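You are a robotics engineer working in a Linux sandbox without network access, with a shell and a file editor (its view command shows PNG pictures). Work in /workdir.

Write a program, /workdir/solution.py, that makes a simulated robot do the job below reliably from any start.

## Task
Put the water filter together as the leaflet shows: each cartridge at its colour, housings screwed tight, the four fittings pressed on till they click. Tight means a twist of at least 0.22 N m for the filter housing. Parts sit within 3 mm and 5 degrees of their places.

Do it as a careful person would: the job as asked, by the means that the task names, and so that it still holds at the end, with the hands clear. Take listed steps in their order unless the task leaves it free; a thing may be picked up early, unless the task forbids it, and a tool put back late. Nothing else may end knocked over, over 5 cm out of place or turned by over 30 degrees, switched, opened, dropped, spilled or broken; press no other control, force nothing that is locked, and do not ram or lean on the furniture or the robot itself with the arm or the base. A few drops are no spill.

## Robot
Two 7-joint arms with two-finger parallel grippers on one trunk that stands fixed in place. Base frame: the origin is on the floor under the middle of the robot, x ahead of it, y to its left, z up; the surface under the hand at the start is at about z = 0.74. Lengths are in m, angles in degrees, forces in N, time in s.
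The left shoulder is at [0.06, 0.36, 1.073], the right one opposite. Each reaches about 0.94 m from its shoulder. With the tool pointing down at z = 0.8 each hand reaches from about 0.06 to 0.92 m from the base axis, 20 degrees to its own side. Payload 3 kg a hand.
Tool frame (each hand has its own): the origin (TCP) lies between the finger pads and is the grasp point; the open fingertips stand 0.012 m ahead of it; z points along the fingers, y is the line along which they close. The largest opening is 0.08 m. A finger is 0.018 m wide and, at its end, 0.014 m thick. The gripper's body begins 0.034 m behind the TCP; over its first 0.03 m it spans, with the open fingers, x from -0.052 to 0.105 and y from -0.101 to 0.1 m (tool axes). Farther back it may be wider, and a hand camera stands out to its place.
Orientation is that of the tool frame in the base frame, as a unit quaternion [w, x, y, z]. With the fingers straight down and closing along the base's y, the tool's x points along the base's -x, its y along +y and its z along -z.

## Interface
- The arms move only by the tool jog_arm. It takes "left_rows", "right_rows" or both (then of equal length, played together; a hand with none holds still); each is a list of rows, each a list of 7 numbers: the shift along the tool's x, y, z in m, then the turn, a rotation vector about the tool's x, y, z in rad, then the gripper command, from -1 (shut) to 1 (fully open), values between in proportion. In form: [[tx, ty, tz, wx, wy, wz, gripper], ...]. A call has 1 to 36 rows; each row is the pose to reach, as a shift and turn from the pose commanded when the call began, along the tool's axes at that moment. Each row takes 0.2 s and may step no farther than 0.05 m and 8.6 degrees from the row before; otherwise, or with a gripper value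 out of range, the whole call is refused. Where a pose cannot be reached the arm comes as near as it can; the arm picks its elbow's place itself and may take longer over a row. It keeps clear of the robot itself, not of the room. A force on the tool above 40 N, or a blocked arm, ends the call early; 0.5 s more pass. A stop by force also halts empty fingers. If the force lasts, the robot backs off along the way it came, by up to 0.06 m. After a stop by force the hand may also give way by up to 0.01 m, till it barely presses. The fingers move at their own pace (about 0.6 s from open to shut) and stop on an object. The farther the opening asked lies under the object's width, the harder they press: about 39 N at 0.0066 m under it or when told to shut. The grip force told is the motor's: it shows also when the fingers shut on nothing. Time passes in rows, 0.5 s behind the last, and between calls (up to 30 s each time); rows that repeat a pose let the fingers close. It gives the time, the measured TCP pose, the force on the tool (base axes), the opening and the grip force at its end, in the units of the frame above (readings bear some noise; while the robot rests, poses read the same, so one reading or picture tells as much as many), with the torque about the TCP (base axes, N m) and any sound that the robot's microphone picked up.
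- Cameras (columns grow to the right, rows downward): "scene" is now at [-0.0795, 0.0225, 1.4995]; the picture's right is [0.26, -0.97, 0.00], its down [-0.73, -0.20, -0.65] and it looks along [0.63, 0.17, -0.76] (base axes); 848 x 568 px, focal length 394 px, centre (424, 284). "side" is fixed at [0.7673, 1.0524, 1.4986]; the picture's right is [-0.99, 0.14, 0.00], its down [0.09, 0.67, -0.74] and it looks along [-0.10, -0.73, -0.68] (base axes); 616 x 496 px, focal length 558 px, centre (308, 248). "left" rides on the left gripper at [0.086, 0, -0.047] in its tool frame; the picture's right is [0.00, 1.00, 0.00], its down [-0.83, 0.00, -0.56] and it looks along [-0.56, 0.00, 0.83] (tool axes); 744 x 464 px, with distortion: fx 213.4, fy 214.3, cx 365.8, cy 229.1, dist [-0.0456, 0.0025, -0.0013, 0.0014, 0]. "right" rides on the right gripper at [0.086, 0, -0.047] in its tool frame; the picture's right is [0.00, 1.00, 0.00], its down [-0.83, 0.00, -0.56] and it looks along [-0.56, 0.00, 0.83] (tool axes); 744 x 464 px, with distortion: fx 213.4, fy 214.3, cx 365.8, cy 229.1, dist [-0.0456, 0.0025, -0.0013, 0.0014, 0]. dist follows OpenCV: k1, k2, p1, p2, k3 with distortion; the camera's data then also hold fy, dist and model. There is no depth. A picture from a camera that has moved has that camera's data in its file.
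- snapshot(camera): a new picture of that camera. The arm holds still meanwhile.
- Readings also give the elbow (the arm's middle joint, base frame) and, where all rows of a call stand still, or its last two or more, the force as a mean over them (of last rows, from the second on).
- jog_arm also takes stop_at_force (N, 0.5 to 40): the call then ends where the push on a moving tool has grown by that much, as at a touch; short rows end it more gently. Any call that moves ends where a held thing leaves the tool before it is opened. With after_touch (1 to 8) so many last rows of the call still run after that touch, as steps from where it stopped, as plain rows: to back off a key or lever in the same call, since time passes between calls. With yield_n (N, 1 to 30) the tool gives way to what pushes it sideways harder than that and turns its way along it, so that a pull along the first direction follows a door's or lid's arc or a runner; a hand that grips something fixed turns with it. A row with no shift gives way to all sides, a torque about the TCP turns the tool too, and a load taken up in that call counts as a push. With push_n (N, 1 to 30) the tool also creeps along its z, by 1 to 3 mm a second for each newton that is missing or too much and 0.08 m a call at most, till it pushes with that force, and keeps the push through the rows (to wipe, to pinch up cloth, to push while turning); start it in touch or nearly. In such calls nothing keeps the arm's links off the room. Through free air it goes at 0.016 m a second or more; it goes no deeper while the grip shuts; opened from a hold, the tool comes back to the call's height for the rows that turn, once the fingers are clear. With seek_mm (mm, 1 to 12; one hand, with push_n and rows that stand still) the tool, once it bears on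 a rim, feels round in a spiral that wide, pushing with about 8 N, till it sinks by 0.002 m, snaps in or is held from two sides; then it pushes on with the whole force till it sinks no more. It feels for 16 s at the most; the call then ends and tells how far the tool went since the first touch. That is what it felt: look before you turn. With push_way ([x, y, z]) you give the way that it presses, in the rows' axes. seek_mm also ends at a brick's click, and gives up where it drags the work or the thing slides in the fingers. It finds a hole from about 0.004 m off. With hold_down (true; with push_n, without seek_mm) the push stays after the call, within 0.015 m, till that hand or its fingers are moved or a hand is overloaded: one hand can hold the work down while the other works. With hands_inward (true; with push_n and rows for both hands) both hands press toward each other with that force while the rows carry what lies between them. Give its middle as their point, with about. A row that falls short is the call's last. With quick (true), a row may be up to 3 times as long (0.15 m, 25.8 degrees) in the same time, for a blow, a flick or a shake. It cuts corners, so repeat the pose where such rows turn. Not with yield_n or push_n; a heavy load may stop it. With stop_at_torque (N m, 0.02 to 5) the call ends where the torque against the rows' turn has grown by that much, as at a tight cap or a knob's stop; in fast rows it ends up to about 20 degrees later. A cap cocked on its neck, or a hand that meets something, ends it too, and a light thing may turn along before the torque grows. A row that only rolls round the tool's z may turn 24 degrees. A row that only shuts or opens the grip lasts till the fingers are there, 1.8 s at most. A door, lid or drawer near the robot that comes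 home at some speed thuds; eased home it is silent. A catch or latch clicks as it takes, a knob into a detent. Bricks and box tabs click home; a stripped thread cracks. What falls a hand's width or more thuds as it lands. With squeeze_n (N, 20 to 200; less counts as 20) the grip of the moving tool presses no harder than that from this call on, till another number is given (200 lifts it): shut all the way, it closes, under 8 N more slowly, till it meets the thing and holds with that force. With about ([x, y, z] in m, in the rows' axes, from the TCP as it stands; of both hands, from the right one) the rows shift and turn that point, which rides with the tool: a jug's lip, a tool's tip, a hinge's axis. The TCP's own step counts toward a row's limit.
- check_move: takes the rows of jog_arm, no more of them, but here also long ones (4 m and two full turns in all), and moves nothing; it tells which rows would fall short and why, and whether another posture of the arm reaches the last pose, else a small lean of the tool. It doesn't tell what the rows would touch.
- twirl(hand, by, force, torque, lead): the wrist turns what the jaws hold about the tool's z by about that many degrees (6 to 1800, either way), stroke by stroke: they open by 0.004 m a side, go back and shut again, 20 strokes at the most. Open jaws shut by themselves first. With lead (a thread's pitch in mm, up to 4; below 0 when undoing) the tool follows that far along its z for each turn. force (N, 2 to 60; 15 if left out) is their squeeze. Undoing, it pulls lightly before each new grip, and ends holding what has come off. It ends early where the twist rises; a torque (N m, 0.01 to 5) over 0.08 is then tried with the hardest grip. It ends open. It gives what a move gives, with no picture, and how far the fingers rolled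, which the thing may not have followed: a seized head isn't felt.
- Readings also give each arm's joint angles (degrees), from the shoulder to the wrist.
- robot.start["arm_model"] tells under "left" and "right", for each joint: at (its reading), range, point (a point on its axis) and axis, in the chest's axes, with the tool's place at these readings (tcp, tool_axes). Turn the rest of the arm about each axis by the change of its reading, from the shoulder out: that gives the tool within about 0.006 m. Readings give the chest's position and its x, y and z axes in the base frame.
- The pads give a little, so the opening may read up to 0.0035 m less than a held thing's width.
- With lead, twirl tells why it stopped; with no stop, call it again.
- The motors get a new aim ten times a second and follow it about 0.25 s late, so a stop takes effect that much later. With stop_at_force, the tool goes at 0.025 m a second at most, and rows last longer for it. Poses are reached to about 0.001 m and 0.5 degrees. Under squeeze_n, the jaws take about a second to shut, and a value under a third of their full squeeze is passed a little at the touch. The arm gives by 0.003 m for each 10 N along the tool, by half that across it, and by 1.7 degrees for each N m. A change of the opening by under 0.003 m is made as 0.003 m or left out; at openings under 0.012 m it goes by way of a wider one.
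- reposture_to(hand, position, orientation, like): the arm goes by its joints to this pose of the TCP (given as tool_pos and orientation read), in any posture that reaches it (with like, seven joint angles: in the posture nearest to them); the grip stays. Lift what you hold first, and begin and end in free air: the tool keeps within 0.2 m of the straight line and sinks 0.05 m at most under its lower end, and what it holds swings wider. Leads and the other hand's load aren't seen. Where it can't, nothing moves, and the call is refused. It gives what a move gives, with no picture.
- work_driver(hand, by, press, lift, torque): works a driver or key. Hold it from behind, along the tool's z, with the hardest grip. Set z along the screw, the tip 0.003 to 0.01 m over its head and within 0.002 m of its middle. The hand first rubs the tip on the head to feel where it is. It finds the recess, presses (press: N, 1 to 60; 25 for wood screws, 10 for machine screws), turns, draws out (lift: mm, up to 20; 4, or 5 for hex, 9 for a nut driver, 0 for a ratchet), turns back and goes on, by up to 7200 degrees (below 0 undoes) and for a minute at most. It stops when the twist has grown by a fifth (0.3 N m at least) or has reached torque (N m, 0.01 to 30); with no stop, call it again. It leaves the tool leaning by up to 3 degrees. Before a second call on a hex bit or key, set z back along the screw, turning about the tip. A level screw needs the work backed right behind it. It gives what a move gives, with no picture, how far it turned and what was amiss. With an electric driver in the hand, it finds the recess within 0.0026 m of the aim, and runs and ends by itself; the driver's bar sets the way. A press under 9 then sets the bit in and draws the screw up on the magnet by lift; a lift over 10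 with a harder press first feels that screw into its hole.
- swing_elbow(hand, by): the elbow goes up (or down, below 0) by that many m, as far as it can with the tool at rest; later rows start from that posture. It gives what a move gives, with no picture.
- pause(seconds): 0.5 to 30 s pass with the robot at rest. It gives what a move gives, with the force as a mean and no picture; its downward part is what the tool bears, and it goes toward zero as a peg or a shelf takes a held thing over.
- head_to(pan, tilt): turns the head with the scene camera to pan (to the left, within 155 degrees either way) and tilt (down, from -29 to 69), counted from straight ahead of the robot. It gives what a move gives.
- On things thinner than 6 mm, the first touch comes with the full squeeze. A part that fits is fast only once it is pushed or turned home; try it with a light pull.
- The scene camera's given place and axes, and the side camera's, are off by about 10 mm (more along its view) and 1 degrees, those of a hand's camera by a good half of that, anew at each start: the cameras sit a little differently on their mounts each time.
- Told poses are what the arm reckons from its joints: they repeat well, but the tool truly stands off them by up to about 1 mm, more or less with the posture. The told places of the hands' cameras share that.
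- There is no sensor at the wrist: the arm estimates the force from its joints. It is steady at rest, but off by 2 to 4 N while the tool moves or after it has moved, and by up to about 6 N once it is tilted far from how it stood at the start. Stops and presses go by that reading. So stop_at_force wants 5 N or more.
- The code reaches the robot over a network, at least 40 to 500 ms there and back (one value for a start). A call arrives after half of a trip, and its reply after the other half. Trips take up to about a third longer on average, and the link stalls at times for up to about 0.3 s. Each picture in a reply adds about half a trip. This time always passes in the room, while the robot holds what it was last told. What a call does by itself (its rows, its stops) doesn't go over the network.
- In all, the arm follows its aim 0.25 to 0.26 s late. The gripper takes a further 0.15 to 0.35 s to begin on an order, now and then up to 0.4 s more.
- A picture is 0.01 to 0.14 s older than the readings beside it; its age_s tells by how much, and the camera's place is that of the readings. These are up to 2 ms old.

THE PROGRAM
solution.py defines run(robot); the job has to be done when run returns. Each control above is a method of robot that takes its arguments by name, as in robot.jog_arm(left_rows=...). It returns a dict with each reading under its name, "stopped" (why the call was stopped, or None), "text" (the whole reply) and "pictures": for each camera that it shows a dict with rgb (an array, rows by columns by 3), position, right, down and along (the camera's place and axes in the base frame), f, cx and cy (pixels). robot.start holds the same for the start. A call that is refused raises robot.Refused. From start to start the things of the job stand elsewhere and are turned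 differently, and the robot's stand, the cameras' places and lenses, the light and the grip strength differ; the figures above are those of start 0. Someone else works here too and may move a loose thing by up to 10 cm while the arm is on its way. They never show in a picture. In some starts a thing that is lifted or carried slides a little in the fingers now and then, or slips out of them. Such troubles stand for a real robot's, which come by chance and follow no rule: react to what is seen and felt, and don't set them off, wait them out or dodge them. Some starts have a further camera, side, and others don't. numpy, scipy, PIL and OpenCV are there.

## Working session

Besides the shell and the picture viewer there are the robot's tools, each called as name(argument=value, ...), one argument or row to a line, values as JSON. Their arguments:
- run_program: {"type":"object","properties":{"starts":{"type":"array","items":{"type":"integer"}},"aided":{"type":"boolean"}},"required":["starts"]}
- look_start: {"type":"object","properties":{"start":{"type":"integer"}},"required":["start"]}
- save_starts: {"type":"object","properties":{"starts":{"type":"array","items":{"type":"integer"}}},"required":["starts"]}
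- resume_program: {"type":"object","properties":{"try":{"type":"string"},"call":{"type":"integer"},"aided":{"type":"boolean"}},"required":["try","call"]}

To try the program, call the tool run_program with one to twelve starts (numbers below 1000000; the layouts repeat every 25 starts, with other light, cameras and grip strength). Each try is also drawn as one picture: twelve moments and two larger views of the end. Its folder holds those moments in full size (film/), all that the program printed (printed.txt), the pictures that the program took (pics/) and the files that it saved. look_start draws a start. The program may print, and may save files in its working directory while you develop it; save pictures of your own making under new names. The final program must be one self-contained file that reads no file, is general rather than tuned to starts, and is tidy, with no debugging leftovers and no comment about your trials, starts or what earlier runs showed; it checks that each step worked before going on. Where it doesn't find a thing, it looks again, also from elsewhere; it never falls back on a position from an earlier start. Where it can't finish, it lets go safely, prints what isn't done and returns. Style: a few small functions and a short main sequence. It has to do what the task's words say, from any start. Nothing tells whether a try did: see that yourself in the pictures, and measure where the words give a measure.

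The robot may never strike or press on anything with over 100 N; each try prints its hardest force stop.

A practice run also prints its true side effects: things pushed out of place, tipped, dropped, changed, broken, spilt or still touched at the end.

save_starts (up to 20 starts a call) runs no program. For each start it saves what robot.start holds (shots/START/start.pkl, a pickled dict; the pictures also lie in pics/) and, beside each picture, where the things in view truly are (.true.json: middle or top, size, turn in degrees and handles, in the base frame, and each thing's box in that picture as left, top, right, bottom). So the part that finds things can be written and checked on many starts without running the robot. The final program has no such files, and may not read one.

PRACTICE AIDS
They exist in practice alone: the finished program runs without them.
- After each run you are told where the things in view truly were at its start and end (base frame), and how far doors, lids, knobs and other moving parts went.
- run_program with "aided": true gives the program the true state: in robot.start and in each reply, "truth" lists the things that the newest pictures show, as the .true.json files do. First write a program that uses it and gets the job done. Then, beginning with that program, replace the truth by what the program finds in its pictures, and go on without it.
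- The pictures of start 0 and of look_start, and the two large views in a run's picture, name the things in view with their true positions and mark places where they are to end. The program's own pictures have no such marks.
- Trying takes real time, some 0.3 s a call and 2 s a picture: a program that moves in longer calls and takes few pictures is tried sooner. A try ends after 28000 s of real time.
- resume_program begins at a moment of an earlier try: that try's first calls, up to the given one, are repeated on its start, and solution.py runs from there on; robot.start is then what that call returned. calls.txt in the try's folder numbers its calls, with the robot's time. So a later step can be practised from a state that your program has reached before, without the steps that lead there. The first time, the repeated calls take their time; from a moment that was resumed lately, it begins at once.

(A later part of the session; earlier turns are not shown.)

```bash
cd /workdir && cat src/e_steps.py
```

```text
# ---------------------------------------------------------------- taking and putting

# Offsets (ahead, sideways) at which a seat is felt for; a part is known less well along the jaws than between them.
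FEELERS = set(itertools.product(np.arange(-5, 6) * 0.0015, np.arange(-2, 3) * 0.0013))


def approach(job, part):
    """Comes down over a part, looking on the way; searches or plans anew if it is not where it was."""
    for _ in range(5):
        known, searched = part.place, part.lost
        if part.lost and part.touched:
            hunt(job, part)
        elif part.lost:
            survey(job, [])  # its neighbours may have been moved with it
        sure = searched and np.linalg.norm((part.place - known)[:3]) < 0.004
        way, known = plan(job, part), part.place
        job.arm.jaws = (way.grip[5] + part.kind.play) / 0.04 - 1
        for height in (0.11, 0.045):
            travel(job, lifted(way.pick(part), height))
            view = job.look()
            seen = follow(job, part, view) or sure
            shift = np.linalg.norm((part.place - known)[:4] * [1, 1, 1, 0.0005])
            part.lost = not seen or (shift > 0.02 and not part.touched)
            if part.lost or shift > 0.008:
                break
            for other in job.loose(part):
                if height > 0.1 and not other.kind.rest and np.linalg.norm((other.place - known)[:2]) < 0.2:
                    follow(job, other, view)
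        else:
            return way
    raise Trouble("it does not stay in one place")


def take(job, part, way):
    """Grips a part and lifts it clear."""
    arm, pose = job.arm, way.pick(part)
    arm.go(lifted(pose, 0.035))
    if arm.move(lifted(pose, 0.004), speed=0.025, stop_at_force=8):
        arm.move(lifted(pose, -0.003 * (part.kind is SEAL)), speed=0.006, stop_at_force=8)
    if arm.position[2] > pose[2] + 0.0025:
        raise Trouble("the fingers met something")
    origin, axes = in_hand(way.grip)
    origin += (pose[:3] - arm.position) @ arm.axes * [1, 0, 1]
    if abs(arm.grip(0, squeeze_n=20 if part.kind is SEAL else 200) - way.grip[5]) > 0.003:
        raise Trouble("the grip missed")
    part.place = part.kind.spun(part.place, way.pick_turn)
    job.load, part.touched, arm.clicked = Load(part, origin, axes, arm.width), True, False
    arm.go(lifted(pose, 0.02), speed=0.03)


def align(job, part, way):
    """Carries the load low to the front of the base, then over where it goes; gives the pose that it will have there."""
    def goal():
        return job.load.pose_for(way.put(job, part))

    def in_line():
        view = job.look()
        if way.spot is not None and part.kind.stemmed:
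            sight(job, job.board, [uncovered(job, view)], [job.board.place])
        return sight_load(job, view) & (not on_base or view.eye[2] < job.base[2] + 0.04 or sight_base(job, view))

    on_base = way.put(job, part)[2] > job.base[2] - 0.001
    if on_base and part.kind is not SEAL:
        porch = goal() + [*(0.1 - part.seat[1]) * heading(job.base[3] + 90), 0, 0]
        porch[2] = safe_heights(job, porch[None])[0]
        travel(job, porch)
        in_line()
    for _ in range(5):
        travel(job, lifted(goal(), 0.014 + (part.kind.entry if way.spot is None else 0.014) * (part.kind is not SEAL)))
        if in_line():
            return goal()
    raise Trouble("it does not come into line")


def press(arm, pose, force, speed=0.008):
    """Pushes down on a pose till the force is there; gives the height that is left over it."""
    arm.move(lifted(pose, -0.004 - force / 1500), speed=speed, stop_at_force=force)
    if not arm.stopped:
        arm.go(lifted(pose, 0.002))
    elif "force" not in arm.stopped and not arm.clicked:
        raise Trouble(arm.stopped)
    return arm.position[2] - pose[2]


def feel(arm, home, force, slack, count):
    """Lowers the load till it is within the slack of home; gives the pose, or None.

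    At a rim it feels round about, lightly so that nothing creeps in the jaws, and closer where the rim gives way.
    """
    height, lefts, middle = arm.position[2] - home[2], {}, np.zeros(2)
    while len(lefts) < count + 8 * middle.any():
        spot = min(sorted(FEELERS - set(lefts), reverse=True), key=lambda spot: np.hypot(*(spot - middle) * [1, 1.7]))
        pose = home + np.r_[spot @ heading(home[3] + np.array([0, 90])), 0, 0]
        arm.go(lifted(pose, height), speed=0.05)
        left = press(arm, pose, 5, 0.005) if lefts else None
        if not lefts or left < np.median(list(lefts.values())) - 0.0004:
            left = press(arm, pose, force, 0.012)
            if left < slack:
                return pose
            middle = np.array(spot) if left < min(lefts.values(), default=0) else middle
        lefts[spot], height = left, max(left + 0.005, 0.019)
        arm.go(lifted(arm.pose, height - left), speed=0.05)


def feel_in(job, part, way, force, slack):
    """Brings the load into line and lowers it; where it does not go in, looks again."""
    for count in (13, 21, 45):
        pose = feel(job.arm, align(job, part, way), force, slack, count)
        if pose is not None:
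            return pose
    raise Trouble("it does not go in")


def let_go(job, play=RELEASE, rise=0.04):
    arm, load = job.arm, job.load
    arm.grip(max(arm.width, load.width if load else 0) + play)
    if load:
        load.part.place, job.load = load.place(arm), None
    arm.go(lifted(arm.pose, rise), speed=0.08, roughly=True)


def set_down(job, part, way):
    """Lowers the load to a place where it stands or lies by itself, and lets it go."""
    feel_in(job, part, way, 8, 0.008 if part.kind.stemmed and upright(way.spot) else 0.02)
    let_go(job, 0.01)
    part.place = way.put(job, part)
    part.lost = not upright(part.place)  # it may have rolled


def nudge(job, part):
    """Shifts a part that no grip fits towards more room."""
    arm, (start, end) = job.arm, plan_nudge(job, part)
    arm.grip(0)
    travel(job, lifted(start, 0.045))
    arm.move(start, speed=0.015, stop_at_force=6)
    depth = arm.position[2] - start[2] - 0.002 * bool(arm.stopped)
    arm.move(lifted(start, depth), lifted(end, depth), speed=0.02, stop_at_force=20)
    arm.go(lifted(arm.pose, 0.03), speed=0.02, roughly=True)
    part.place, part.lost = part.place + [*(end - start) / 2, 0], True


def back_off(job, part):
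    """After a mishap: puts back what the hand still holds, or lets go and rises, and the part has to be found anew."""
    arm, load = job.arm, job.load
    if load and "left the tool" not in arm.stopped and arm.width > 0.002:
        with contextlib.suppress(Trouble):
            arm.go(lifted(arm.pose, 0.02), speed=0.05, roughly=True)
            travel(job, lifted(load.pose_for(part.place), 0.03))
            feel(arm, load.pose_for(part.place), 8, 0.008, 13)
    part.lost = True
    with contextlib.suppress(Trouble):
        let_go(job, 0.01, 0.06)


# ---------------------------------------------------------------- the leaflet's steps

def sight_seal(job, part):
    """How the seal lies on its collar."""
    job.arm.go(job.over_base([*part.seat[:2], 0.046, -90, 0]))
    view = job.look()
    sight_base(job, view)
    views, seat = [view.without(view.fingers)], job.seat(part)
    places = [refine(views, SEAL.shape, seat + [0, 0, height, 0, 0, 0], [0.004, 0.004, 0.004, 0, 10, 10],
                     (12, 8, 6, 4, 2, 1.5, 1.5)) for height in (0.002, 0.012)]
    scores = support(views, SEAL.shape, places)
    place = places[scores.argmax()]
    if scores.max() < 0.15 or np.linalg.norm((place - seat)[:2]) > 0.01:
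        raise Trouble("it is not on its collar")
    return place


def fit_seal(job, part, way):
    job.arm.move(align(job, part, way), speed=0.012, stop_at_force=8)
    let_go(job, SEAL.play, 0.025)
    strip_down(job, part)


def caught(job, part):
    """Whether a seal that has fallen lies on a free collar, which then becomes its seat."""
    for seat in job.free_seats(part):
        if np.linalg.norm(placed(np.array(seat[:3]), job.base)[:2] - part.place[:2]) < 0.007:
            part.seat = seat
            return True
    return False


def strip_down(job, part):
    """Levels a seal that lies on its collar and strips it down with the fingertips."""
    arm = job.arm
    arm.jaws = 0.042 / 0.04 - 1
    ring = sight_seal(job, part)
    for _ in range(4):
        turn = wrapped(2 * (bearing(ring[4:]) - job.base[3] + 90)) / 2 * (tilt_of(ring) > 3)
        pose = job.over_base([*part.seat[:2], 0.0163, np.clip(turn, -58, 58) - 90, 0])
        for width, height in ((0.042, 0.01), (0.051, 0)):
            arm.go(lifted(pose, 0.028))
            arm.grip(width)
            left = press(arm, lifted(pose, height), 32, 0.01)
        arm.go(lifted(pose, 0.028))
        ring = sight_seal(job, part)
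        if left < 0.0018 and ring[2] < job.seat(part)[2] + 0.002 and tilt_of(ring) < 4:
            return
    raise Trouble("it does not go down the collar")


def fit_cartridge(job, part, way):
    feel_in(job, part, way, 32, 0.004)
    let_go(job, 0.01)
    views = itertools.chain([face_base(job, part)], views_round(job, job.seat(part), 0.21, 2))
    if not any(match(job, part.kind, [view], job.seat(part))[0] > 0.15 for view in views):
        raise Trouble("it is not in its seat")


def fit_housing(job, part, way):
    feel_in(job, part, way, 8, 0.0135)
    let_go(job, 0.013, 0.012)


def stroke(job, part, spin):
    """Turns a housing on as far as the hand can between its neighbours; True if it is too tight to turn."""
    arm, start = job.arm, job.over_base([*part.seat[:2], 0.096, -32, 0])
    arm.grip(0.068)
    arm.go(start, spin=110, quick=True)
    if abs(arm.grip(0) - HOUSING.grips[0][5]) > 0.003:
        raise Trouble("the grip missed")
    arm.move(arm.pose - [0, 0, 0, 116, 0], spin=spin, push_n=10, stop_at_torque=0.5)
    return "torque" in arm.stopped and wrapped(start[3] - arm.pose[3]) < 6


def tighten(job, part):
    """Screws a housing down till the twist is there. One that has missed its thread is drawn up till that catches."""
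    job.arm.grip(0.068)
    travel(job, job.over_base([*part.seat[:2], 0.1, -32, 0]))
    tight = any(stroke(job, part, 100 if count < 6 else 28) for count in range(12))
    if not tight:
        job.arm.move(lifted(job.arm.pose, 0.012), speed=0.004, stop_at_force=8)
    elif not part.seat[0]:
        draw_nearer(job)
    let_go(job, 0.012, 0.04 if tight else 0.012)
    return tight


def draw_nearer(job):
    """Slides the base a little towards the shoulder by its middle housing: fitting the elbow takes a long reach."""
    arm = job.arm
    arm.grip(0.068)
    arm.go(job.over_base([0, 0, 0.085, -90, 0]))
    arm.grip(0)
    shift = 0.028 * heading(bearing(arm.shoulder - job.base[:3]))
    arm.go(arm.pose + [*shift, 0, 0], speed=0.02)
    arm.go(arm.pose - [*shift / 28, 0, 0])
    job.base = job.base + [*shift * 26 / 28, 0, 0, 0]


def fit_fitting(job, part, way):
    """Presses a fitting in till it clicks; where the fingers come down too far for that, it grips higher."""
    arm, pose = job.arm, feel_in(job, part, way, 8, 0.008)
    outward = np.r_[heading(bearing(pose[:3] - arm.shoulder)), 0, 0]
    for slants in ((0.0015, 0), (0.0015, 0.003), (0.0015, -0.0015)):
        for slant in slants:
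            if not arm.clicked:
                press(arm, pose + slant * outward, 33)
        if arm.clicked:
            let_go(job)
            break
        if part.kind is SPOUT:  # it may stand beside its port, and would topple
            arm.go(lifted(arm.pose, 0.03), speed=0.03)
            pose = feel_in(job, part, way, 8, 0.008)
        else:
            arm.grip(arm.width + RELEASE)
            arm.go(lifted(pose, arm.position[2] - pose[2] + 0.004))
            arm.grip(0)
    if job.load or not arm.clicked:
        raise Trouble("it has not clicked home")


FITTERS = {SEAL: fit_seal, HOUSING: fit_housing, **dict.fromkeys(CARTRIDGES.values(), fit_cartridge),
           **dict.fromkeys(FITTINGS, fit_fitting)}


def face_base(job, part):
    """Looks from the front where the base now stands."""
    travel(job, job.over_base([0.8 * part.seat[0], 0.07, 0.15, -90, 0]))
    view = job.look()
    sight_base(job, view)
    return view


def bring(job, part):
    """Carries a part to its seat, or to a place on the way there; True once it sits in its seat."""
    if part.lost and part.touched:
        hunt(job, part)
    if part.kind is SEAL and caught(job, part):
        travel(job, lifted(job.over_base([*part.seat[:3], -90, 0]), 0.05))
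        strip_down(job, part)
    else:
        try:
            way = approach(job, part)
        except NoRoom:
            return nudge(job, part)
        take(job, part, way)
        if way.spot is not None:
            return set_down(job, part, way)
        FITTERS[part.kind](job, part, way)
    part.fitted = True
    return True


def persist(job, step, part):
    """Repeats a step till it has worked, and backs off after each mishap."""
    for _ in range(12):
        try:
            if step(job, part):
                return
        except Trouble as trouble:
            print(f"{part.kind.name}: {trouble}")
            back_off(job, part)
            face_base(job, part)
    raise Trouble(f"the {part.kind.name} could not be fitted")


def install(job, part):
    persist(job, bring, part)
    if part.kind is HOUSING:
        persist(job, tighten, part)
        face_base(job, part)
    part.done = True


def in_order(job):
    """The parts step by step, each with its seat; within a step, those in front go first."""
    for step in LEAFLET:
        kinds, front = [kind for kind, _ in step], placed(np.array([-0.1, 0.3, 0]), job.base)
        for _ in step:
            part = min((part for part in job.parts if part.kind in kinds and not part.seat),
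                       key=lambda part: np.linalg.norm(part.place[:3] - front))
            part.seat = job.free_seats(part)[0]
            yield part


def run(robot):
    other, job = Arm(robot, "right"), Job(robot)
    try:
        other.move(lifted(other.pose, 0.08))
        other.move(np.array([0.35, -0.4, 1.15, 0, 0]))
        survey(job, calibrate(job))
        for part in in_order(job):
            install(job, part)
    except Trouble as trouble:
        print(f"Stopped: {trouble}. Not done:", ", ".join(part.kind.name for part in job.parts if not part.done))
    with contextlib.suppress(Trouble):
        travel(job, OVERVIEWS[0])
```

```bash
cd /workdir && cat src/b_vision.py src/b2_parts.py
```

```text
# ---------------------------------------------------------------- seeing

# Hues as log(R/G), log(G/B) after white balance.
HUES = {"yellow": (0.15, 1.13), "green": (-0.8, 0.57), "orange": (0.68, 1.1), "red": (1.4, 0.08),
        "rubber": (1.05, 0.3), "blue": (-0.68, -0.68)}
PAINTS = list(HUES) + ["black", "white", "dark", "steel"]
STEEL = PAINTS.index("steel")


def paint_maps(rgb):
    """How likely each pixel is to have each paint."""
    def hues(image):
        return -np.diff(np.log(image + 0.04), axis=-1)

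    sample = rgb[::4, ::4].reshape(-1, 3)
    sample = sample[np.linalg.norm(hues(sample / 255) - 0.05, axis=-1) < 0.2]
    white = np.median(sample[sample[:, 1] >= np.percentile(sample[:, 1], 75)], 0)
    hue, light = hues(rgb / white), (rgb / white).max(-1)
    maps = {"steel": np.exp(-(hue ** 2).sum(-1) / 0.2)}
    for name, centre in HUES.items():
        centre = np.float32(centre)
        deeper = np.maximum(hue @ centre / (centre @ centre), 1)
        maps[name] = np.exp(-((hue / deeper[..., None] - centre) ** 2).sum(-1) / 0.2)
    maps["black"] = np.clip((0.5 - light) / 0.25, 0, 1) * maps["steel"]
    maps["dark"] = np.clip(1.5 - 2 * light / (cv2.dilate(light, np.ones((15, 15))) + 0.01), 0, 1)
    maps["white"] = np.clip((light - 0.25) / 0.35, 0, 1) * maps["steel"] ** 2
    return np.stack([maps[name] for name in PAINTS]).astype(np.float32)


def streak_map(rgb):
    """The way that the brightness changes at each pixel, as a complex number of twice its angle."""
    down, right = np.gradient(np.log(rgb + 10), axis=(0, 1))
    slope = right + 1j * down
    return (slope ** 2).sum(-1) / ((np.abs(slope) ** 2).sum(-1) + 0.006)


class View:
    """A picture of the hand camera. `mount` is how far the camera stands off its told place."""

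    def __init__(self, picture, arm, mount):
        self.rgb, self.mount = picture["rgb"].astype(np.float32), mount
        self.told = np.array(picture["position"])
        self.told_axes = Rotation.from_matrix(np.c_[picture["right"], picture["down"], picture["along"]]).as_matrix()
        self.focal, self.centre = np.array([picture["f"], picture["fy"]]), np.array([picture["cx"], picture["cy"]])
        self.lens = picture["dist"]
        smooth = cv2.GaussianBlur(self.rgb, (0, 0), 0.7)
        self.paints, self.streaks = paint_maps(smooth), streak_map(smooth)
        self.free = np.pad(np.ones(np.array(smooth.shape[:2]) - 4, np.float32), 2)
        self.fingers = np.split(arm.position + finger_points(arm.width) @ arm.axes.T, 2)
        self.free = self.without([arm.position + BODY[BODY[:, 0] < 0.025] @ arm.axes.T]).free

    def without(self, clouds):
        """The same picture, less what these clouds of points cover."""
        view = copy.copy(self)
        view.free = self.free.copy()
        for points in clouds:
            if ((points - self.eye) @ self.told_axes[:, 2]).min() > 0:
                cv2.fillConvexPoly(view.free, cv2.convexHull(self.pixels(points).astype(np.int32)), 0)
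        return view

    @property
    def eye(self):
        return self.told + self.told_axes @ self.mount[:3]

    def pixels(self, points):
        seen = (points - self.eye) @ (self.told_axes @ turned(self.mount[3:]))
        x, y = np.moveaxis(seen[..., :2] / np.maximum(seen[..., 2:], 1e-3), -1, 0)
        k1, k2, p1, p2, k3 = self.lens
        r2 = np.minimum(x * x + y * y, 5)
        gain = 1 + r2 * (k1 + r2 * (k2 + r2 * k3))
        return np.stack([x * gain + 2 * p1 * x * y + p2 * (r2 + 2 * x * x),
                         y * gain + 2 * p2 * x * y + p1 * (r2 + 2 * y * y)], -1) * self.focal + self.centre

    def index(self, pixels):
        return tuple(np.clip(np.rint(pixels[..., k]), 0, self.free.shape[1 - k] - 1).astype(int) for k in (1, 0))

    def normals(self, edges):
        """The middle of each edge in the picture, and the way to its inside."""
        ends = self.pixels(edges)
        return ends.mean(-2), unit(ends[..., 1, :] - ends[..., 0, :])[..., ::-1] * [1, -1]

    def contrast(self, edges, paints, depth):
        """For each edge, how much more its inside has its paint than its outside; and whether it is in view."""
        middle, inward = self.normals(edges)
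        reach = np.maximum(depth * self.focal[0] / np.linalg.norm(edges[..., 0, :] - self.eye, axis=-1), 1.5)
        inside, outside = (self.index(middle + sign * inward * reach[..., None]) for sign in (1, -1))
        contrast = self.paints[(paints, *inside)] - self.paints[(paints, *outside)]
        if (paints == STEEL).any():  # it mirrors its surroundings, so its streaks tell more than its colour
            contrast = 0.4 * contrast + 0.6 * (self.streaks[self.index(middle)] * (inward @ [1, -1j]) ** 2).real
        seen = self.free[inside] * self.free[outside]
        return seen * contrast, seen

    def trace(self, edges, paints, window):
        """Finds each edge within so many pixels, to a fraction of a pixel."""
        middle, inward = self.normals(edges)
        steps = np.arange(-window - 2, window + 2.1, 0.5)
        line = (middle[:, None] + inward[:, None] * steps[:, None]).astype(np.float32)
        colours = cv2.remap(self.rgb, line[..., 0], line[..., 1], cv2.INTER_CUBIC)
        slope = gaussian_filter1d(np.linalg.norm(colours[:, 5:-3] - colours[:, 3:-5], axis=-1), 1, axis=1)
        paint, free = self.paints[(paints[:, None], *self.index(line))], self.free[self.index(line)]
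        gain = (paint[:, 8:] - paint[:, :-8] + 0.3 * (paints[:, None] == STEEL)) * free[:, 8:] * free[:, :-8]
        each = np.arange(len(line))
        best = np.clip((slope * (gain > 0.2)).argmax(1), 1, slope.shape[1] - 2)
        before, peak, after = (slope[each, best + k] for k in (-1, 0, 1))
        shift = steps[best + 4] + 0.25 * (before - after) / np.minimum(before - 2 * peak + after, -1e-6)
        found = (gain[each, best] > 0.2) & (peak > 4) & (peak >= before) & (peak >= after)
        return middle + inward * shift[:, None], inward * found[:, None]


class Shape:
    """Cylinders (paint, one end, other end, radius) and flat marks (paint, line anticlockwise round it)."""

    def __init__(self, cylinders, marks=()):
        self.cylinders = cylinders
        paints, starts, ends, radii = zip(*cylinders)
        self.paints = np.array([PAINTS.index(paint) if paint else -1 for paint in paints])
        self.starts, self.radii, spans = np.array(starts, float), np.array(radii), np.subtract(ends, starts)
        self.ways, self.lengths = unit(spans), np.linalg.norm(spans, axis=1)
        rims, cores = [], []
        for start, span, way, radius in zip(self.starts, spans, self.ways, radii):
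            across, count = unit(np.cross(way, [0.3, 1, 0.1])), int(np.clip(radius / 0.0005, 8, 40))
            spokes = turned(np.arange(count)[:, None] * way * 2 * np.pi / count) @ across
            rims += [np.c_[end + radius * spokes, np.cross(way, spokes)] for end in (start, start + span)]
            count = int(np.clip(span @ way / 0.003, 1, 20))
            cores += [[*(start + span * (k + 0.5) / count), *way, radius] for k in range(count)]
        self.rims, self.cores = np.vstack(rims), np.array(cores)
        self.marks = [(edge, PAINTS.index(paint)) for paint, line in marks for edge in zip(line, line[1:])]

    def paint_at(self, eye, points):
        """The paint that the ray from the eye through each point meets first."""
        rays, offsets = (points - eye)[:, None], eye - self.starts
        climb, level = (rays * self.ways).sum(-1) + 1e-12, (offsets * self.ways).sum(-1)
        rays, offsets = rays - climb[..., None] * self.ways, offsets - level[:, None] * self.ways
        a, b = (rays ** 2).sum(-1) + 1e-12, (rays * offsets).sum(-1)
        root = np.sqrt(np.maximum(b * b - a * ((offsets ** 2).sum(-1) - self.radii ** 2), 0))
        caps = np.array([-level / climb, (self.lengths - level) / climb])
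        enter, leave = np.maximum((-b - root) / a, caps.min(0)), np.minimum((root - b) / a, caps.max(0))
        enter[enter >= leave] = np.inf
        return np.where(np.isfinite(enter).any(1), self.paints[enter.argmin(1)], -1)

    def outline(self, eye):
        """Seen from a point of its own frame: short edges that run anticlockwise round a paint, and that paint."""
        core, way, radius = self.cores[:, :3], self.cores[:, 3:6], self.cores[:, 6:]
        side = np.cross(core - eye, way)
        sine = np.minimum(radius / (np.linalg.norm(side, axis=1, keepdims=True) + 1e-9), 1)
        near, wide = core + radius * sine * np.cross(unit(side), way), radius * unit(side) * np.sqrt(1 - sine ** 2)
        points, ways = np.hsplit(np.vstack([self.rims, np.c_[near + wide, way], np.c_[near - wide, way]]), 2)
        inward = np.cross(ways, unit(points - eye))
        left, right = (self.paint_at(eye, points + sign * 0.0002 * unit(inward)) for sign in (1, -1))
        keep = np.tile((left != right) & (np.linalg.norm(inward, axis=1) > 0.2), 2) & (np.r_[left, right] >= 0)
        edges = points[:, None] + ways[:, None] * [[-0.0005], [0.0005]]
        edges, paints = zip(*zip(np.r_[edges, edges[:, ::-1]][keep], np.r_[left, right][keep]), *self.marks)
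        return np.array(edges), np.array(paints)


def place_axes(place):
    """A place is [x, y, z, yaw, tilt x, tilt y]: the thing is turned about its own axis, then tipped."""
    return turned(np.radians(place[..., [4, 5, 3]] * [1, 1, 0])) @ turned(UP * np.radians(place[..., 3:4]))


def placed(points, place):
    """From a thing's frame to the robot's."""
    return place[:3] + points @ place_axes(place).T


def tilt_of(place):
    return np.hypot(*place[4:])


def upright(place):
    return tilt_of(place) < 15


def support(views, shape, places, depth=0.0012, every=1, least_seen=0.6):
    """How well the pictures bear out a thing at each of these places, from 0 to about 0.8."""
    places = np.atleast_2d(places)
    axes, sums = place_axes(places), np.zeros((2, len(places)))
    for view in views:
        eyes = np.einsum("ni,nij->nj", view.eye - places[:, :3], axes)
        sides = np.rint(unit(eyes) * 4) @ [1, 10, 100]
        for side in np.unique(sides):
            same = np.flatnonzero(sides == side)
            edges, paints = shape.outline(eyes[same].mean(0))
            for some in np.array_split(same, len(same) // 2000 + 1):
                moved = places[some, None, None, :3] + edges[::every] @ axes[some, None].swapaxes(-1, -2)
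                sums[:, some] += np.mean(view.contrast(moved, paints[::every], depth), -1)
    return sums[0] / np.maximum(sums[1], least_seen)


def refine(views, shape, place, freedom, windows=(5, 3, 2, 1.5), mount_spread=np.zeros(6)):
    """Fits a place to the edges in the pictures; with mount_spread, the camera's mount as well.

    `freedom` is how far off each number of the place may be, or rows of changes that are as likely.
    """
    mount = views[0].mount
    values = np.r_[place, mount]
    steps = block_diag(np.diag(freedom) if np.ndim(freedom) == 1 else freedom, np.diag(mount_spread))
    steps = steps[steps.any(1)]
    offset = np.r_[np.zeros(6), mount] @ np.linalg.pinv(steps)

    def misses(values):
        mount[:] = values[6:]
        return np.concatenate([((view.pixels(placed(own, values[:6])).mean(1) - found) * inward).sum(1)
                               for view, own, (found, inward) in traced])

    for window in windows:
        traced = []
        for view in views:
            own, paints = shape.outline((view.eye - values[:3]) @ place_axes(values))
            traced.append((view, own, view.trace(placed(own, values[:6]), paints, window)))
        miss, change = misses(values), np.zeros(len(steps))
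        slopes = np.array([(misses(values + 0.01 * step) - miss) / 0.01 for step in steps])
        for scale in np.linspace(window, max(0.4, window / 4), 6):
            weighted = slopes / (1 + ((miss + change @ slopes) / scale) ** 2)
            change = -np.linalg.solve(weighted @ slopes.T + np.eye(len(steps)), weighted @ miss + offset)
        values, offset = values + change @ steps, offset + change
        mount[:] = values[6:]
    return values[:6]


def grid(middle, reach, step):
    steps = np.arange(-reach, reach + 1e-6, step)
    return middle[:2] + np.stack(np.meshgrid(steps, steps), -1).reshape(-1, 2)


def search(views, kind, spots, postures):
    """Tries a thing in these postures at these spots; yields the best places."""
    spots, places = np.pad(spots, ((0, 0), (0, 4))), [np.zeros((0, 6))]
    for view in views:
        close, found = spots[np.linalg.norm(spots[:, :2] - view.eye[:2], axis=1) < 0.5], []
        for posture, axes in zip(postures, place_axes(postures)):
            near = close + posture
            for paint, point in kind.marks:
                pixels = view.index(view.pixels(near[:, :3] + axes @ point))
                near = near[view.paints[PAINTS.index(paint)][pixels] * view.free[pixels] > 0.3]
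            found.append(near[::len(near) * len(postures) // 400000 + 1])
        found = np.vstack(found)
        if len(found):
            places.append(found[np.argsort(-support([view], kind.shape, found, kind.grain, 7))[:600]])
    places = np.unique(np.vstack(places), axis=0)
    scores = support(views, kind.shape, places, kind.grain, 2, 0.8) if len(places) else []
    while len(places) and scores.max() > 0.08:
        best = places[scores.argmax()]
        yield best
        apart = np.linalg.norm(places[:, :2] - best[:2], axis=1) > 0.016
        places, scores = places[apart], scores[apart]



# ---------------------------------------------------------------- the parts

def stack(*layers, at=(0, 0)):
    return [(paint, [*at, low], [*at, high], radius) for paint, low, high, radius in layers]


def pipe(paint, line, radius):
    return [(paint, start, end, radius) for start, end in zip(line, line[1:])]


def circle(x, y, z, radius, span=180):
    return [x, y, z] + radius * heading(np.linspace(-span, span, 21 if span == 180 else 13))


def rectangle(paint, x, y, z, half_x, half_y):
    corners = [x, y, z] + np.array([[1, 1, 0], [-1, 1, 0], [-1, -1, 0], [1, -1, 0]]) * [half_x, half_y, 0]
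    return [(paint, np.linspace(a, b, int(np.clip(np.linalg.norm(b - a) / 0.004, 5, 14)))[1:-1])
            for a, b in zip(corners, np.roll(corners, -1, 0))]


def grips(pitches, turns, point, width, roll=0, cost=0):
    """Ways to take a part: azimuth from its x axis, pitch, the TCP in its frame, its width there, roll, cost."""
    return [(turn, pitch, *point, width, roll, cost) for turn in turns for pitch in pitches]


def side_grips(slopes, turns, heights, width, shy=0.008, offset=0):
    """Ways to take a lying part, shy of its axis so that the fingertips clear the table or, at need, a board."""
    ways, steep = [], np.array([70, 90, 110])
    for turn, height, (extra, cost) in itertools.product(turns, heights, [(0, 3), (0.004, 6)]):
        point = [offset, 0, height] - (shy + extra) * heading(turn)
        ways += grips([*slopes, *steep], [turn], point, width, cost=cost) + grips(-steep, [turn + 180], point, width, cost=cost)
    return ways


def end_grips(turns, length):
    """Ways to take a short lying part by its two ends."""
    return [way for turn in turns for roll in (90, -90)
            for way in grips([90], [turn], length / 2 * UP - 0.008 * heading(turn), length, roll, 6)]


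@dataclass(eq=False)
class Kind:
    name: str
    shape: Shape
    marks: list  # (paint, point) that a search starts from
    least: float  # support that counts as seen
    rest: float  # height of its frame over the table as it is laid out
    posts: list  # (x, radius, top) of upright cylinders that cover it
    grips: list = None
    side_grips: list = ()
    play: float = 0.014  # how much wider than the part the jaws open to take it
    entry: float = 0.014  # how far above its seat it begins to engage
    keyed: bool = False  # whether its yaw matters
    grain: float = 0.002  # the step of a search
    stemmed: bool = False  # whether it stands in a holder
    lean: float = 0  # how far it then tips towards its x
    glints: list = ()  # marks that show while it is in the hand
    slides: tuple = (0.002, 0.0007, 0.006, 8, 0)  # usual shift (ahead, sideways, up), pitch and roll in the jaws

    @property
    def all_grips(self):
        return np.array([*self.grips, *self.side_grips])

    def shape_at(self, place):
        hidden = self.stemmed and upright(place)
        return Shape(stack((None, 0, 0.0138, 0.0105)) + self.shape.cylinders[1:]) if hidden else self.shape

    def standing(self, point, yaws=(0,)):
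        return np.array([[*point[:3], yaw, *self.lean * heading(yaw + 90)[:2]] for yaw in yaws])

    def spun(self, place, turn):
        """The place after a turn about its own axis or, if it leans in a holder, about the upright."""
        if self.lean and upright(place):
            return self.standing(place, [place[3] + turn])[0]
        return place + [0, 0, 0, turn, 0, 0]

    def resting(self, levels, tilts, step=6):
        """Its places when tipped by these angles, with its middle over the origin and its lowest point at a level."""
        places = [np.r_[0, 0, 0, way + turn, tilt * heading(way + 90)[:2]] for tilt in tilts
                  for way in (range(0, 360, step) if tilt or self.keyed else [0])
                  for turn in ((90, -90) if tilt and self.keyed else [0])]
        return np.array([place - [*cloud.mean(0)[:2], cloud[:, 2].min() - level, 0, 0, 0]
                         for place, cloud in zip(places, map(self.cloud, places)) for level in levels])

    def cloud(self, place):
        return placed(self.shape.rims[::2, :3], place)


# The base's frame: origin on its top at the middle collar, x to the inlet end, y to the labels.
COLLARS = {"green": -0.088, "yellow": 0.088, "black": 0.0}
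DRAIN, INLET, TAP, OUTLET = (0.158, 0.0237), (0.158, -0.0223), (-0.162, 0.0238), (-0.162, -0.022)
LEANS = range(-50, 56, 5)
SINKS = (0, 0, 0.006, 0, 0)  # of a small fitting in the jaws, pictures tell the height alone
SLOPES = range(35, 51, 5)
BEND = 0.0132 * heading(np.linspace(180, 90, 4))[:, [0, 2, 1]]
ARCH = np.vstack([[0, 0, 0.036], [0.0132, 0, 0.0876] + BEND, [0.0246, 0, 0.0876] + BEND[::-1] * [-1, 1, 1],
                  [0.0378, 0, 0.0803]])

BASE = Kind("base", Shape(
    stack(("red", 0, 0.0127, 0.0101), (None, 0, 0.0128, 0.0049), at=DRAIN)
    + stack(("blue", 0, 0.0127, 0.0101), (None, 0, 0.0128, 0.0049), at=INLET),
    [("orange", circle(*TAP, 0, 0.0107)), ("black", circle(*OUTLET, 0.0128, 0.005)),
     *rectangle("white", -0.004, 0.0004, -0.0015, 0.184, 0.0477),
     *[side for paint, x in COLLARS.items() for side in rectangle(paint, x, 0.0378, 0, 0.0239, 0.0049)]]),
    [(paint, [x, 0.0378, 0]) for paint, x in COLLARS.items()], 0.17, 0.034,
    [(x, 0.05, 0) for x in np.linspace(-0.15, 0.15, 9)], keyed=True, grain=0.003)
SEAL = Kind("seal", Shape(pipe("rubber", 0.0262 * heading(np.linspace(0, 360, 31)), 0.0023)),
            [("rubber", [0.0262, 0, 0]), ("rubber", [-0.013, 0.0227, 0])], 0.25, 0.0183, [(0, 0.0285, 0.0023)],
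            grips([0], [0], (0, 0.0253, 0.0113), 0.0046)
            + [way for lean in (-45, -30, -15, 15, 30, 45) for side in (0.0253, -0.0253)
               for way in grips([lean], [0], 0.008 * heading(90 + lean)[[0, 2, 1]] + [0, side, 0], 0.0046)],
            play=0.0085, entry=0.0148, slides=(0.002, 0.0007, 0.0012, 8, 8))
CARTRIDGES = {paint: Kind(
    paint + " cartridge", Shape(stack(("white", 0.0008, 0.008, 0.019), (paint, 0.008, 0.082, 0.0185),
                                      ("white", 0.082, 0.0892, 0.019), ("black", 0.0007, 0.0893, 0.0042))),
    [(paint, [0, 0, 0.016]), (paint, [0, 0, 0.028])], 0.22, 0, [(0, 0.019, 0.09)],
    grips(range(-20, 21, 5), [0], (0, 0, 0.074), 0.0376) + grips(range(25, 51, 5), [0], (0, 0, 0.08), 0.0376)
    + grips([50], [0], (-0.005, 0, 0.083), 0.0376),
    side_grips([], [0], [0.025, 0.045, 0.065], 0.0376, 0.007), play=0.016, entry=0.016) for paint in COLLARS}
HOUSING = Kind("housing", Shape(stack(("blue", 0.0013, 0.0132, 0.0285), (None, 0.0132, 0.0882, 0.0271),
                                      ("blue", 0.0882, 0.0906, 0.0274), ("blue", 0.0906, 0.1071, 0.0169))),
               [("blue", [0, y, 0.103]) for y in (-0.008, 0.008)], 0.15, 0, [(0, 0.0285, 0.096), (0, 0.018, 0.108)],
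               grips([0], [0], (0, 0, 0.079), 0.0543) + grips(range(10, 51, 5), [0], (0, 0, 0.083), 0.0543),
               side_grips([], [0], [0.03, 0.05, 0.07], 0.0543, 0.004), play=0.02, entry=0.087, grain=0.0025)
STOPPER = Kind("stopper", Shape(stack(("red", 0.0008, 0.014, 0.0047), ("red", 0.014, 0.0264, 0.0086))),
               [("red", [0, 0, 0.02])], 0.3, 0.0085, [(0, 0.0086, 0.027)],
               grips(LEANS, [0], (0, 0, 0.0305), 0.0165), side_grips(SLOPES, [0], [0.026], 0.0165) + end_grips([0], 0.027),
               stemmed=True, slides=SINKS)
ELBOW = Kind("elbow", Shape(stack(("blue", 0.0005, 0.014, 0.0047), ("blue", 0.014, 0.0332, 0.009),
                                  ("blue", 0.0332, 0.036, 0.0061)) + pipe("blue", [[0, 0, 0.026], [0.0195, 0, 0.026]], 0.0064)),
             [("blue", [0, 0, 0.026]), ("blue", [0.015, 0, 0.026])], 0.17, 0.008, [(0, 0.009, 0.036), (0.013, 0.007, 0.033)],
             grips(LEANS, [90, -90], (0.0055, 0, 0.031), 0.0281) + grips(LEANS, [0, 180], (0.002, 0, 0.031), 0.0175),
             side_grips(SLOPES, [90, -90], [0.03], 0.0281, offset=0.0055) + end_grips([60, 90, 120, -60, -90, -120], 0.036),
             keyed=True, stemmed=True, slides=SINKS)
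KNOB = Kind("knob", Shape(stack(("orange", 0.0003, 0.0177, 0.0123), ("orange", 0.0177, 0.0188, 0.011))),
            [("orange", [0, 0, 0.012])], 0.3, 0.0085, [(0, 0.0123, 0.019)],
            grips(range(-30, 31, 5), [0], (0, 0, 0.018), 0.024), side_grips(SLOPES, [0], [0.017], 0.024, 0.005) + end_grips([0], 0.019),
            slides=SINKS)
SPOUT = Kind("spout", Shape(stack(("steel", 0.001, 0.0143, 0.0045), ("steel", 0.0143, 0.035, 0.009)) + pipe("steel", ARCH, 0.0051)),
             [("steel", point) for point in ARCH[[0, 1, 4, 8]]], 0.14, 0.008,
             [(x, 0.0075, 0.108) for x in (0, 0.013, 0.026, 0.039)],
             grips(LEANS, [0, 180], (0.014, 0, 0.098), 0.0101), side_grips(SLOPES, [90, -90], [0.058], 0.0101),
             play=0.036, keyed=True, stemmed=True, lean=5,
             glints=[("white", circle(0, 0, 0.0336, 0.009, 40)), ("white", circle(0, 0, 0.036, 0.0068, -40))])
FITTINGS = {KNOB: -0.0775, STOPPER: -0.0275, ELBOW: 0.0275, SPOUT: 0.0875}  # where they stand along their board
BOARD = Kind("board", Shape([hole for x in (-0.0275, 0.0275) for hole in stack(("dark", 0.0139, 0.014, 0.005), at=(x, 0))]),
             [("dark", [x, 0, 0.014]) for x in (-0.0275, 0.0275)], 0.5, 0.008, [], keyed=True)

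# The leaflet's steps: each part with its seat [x, y, z, yaw] in the base's frame.
LEAFLET = [[(SEAL, [x, 0, 0.002, 0]) for x in COLLARS.values()],
           [(CARTRIDGES[paint], [x, 0, 0, 0]) for paint, x in COLLARS.items()],
           [(HOUSING, [x, 0, 0.004, 0]) for x in COLLARS.values()],
           [(STOPPER, [*DRAIN, 0, 0])], [(ELBOW, [*INLET, 0, 90])], [(KNOB, [*TAP, 0, 0])], [(SPOUT, [*OUTLET, 0, 90])]]
```

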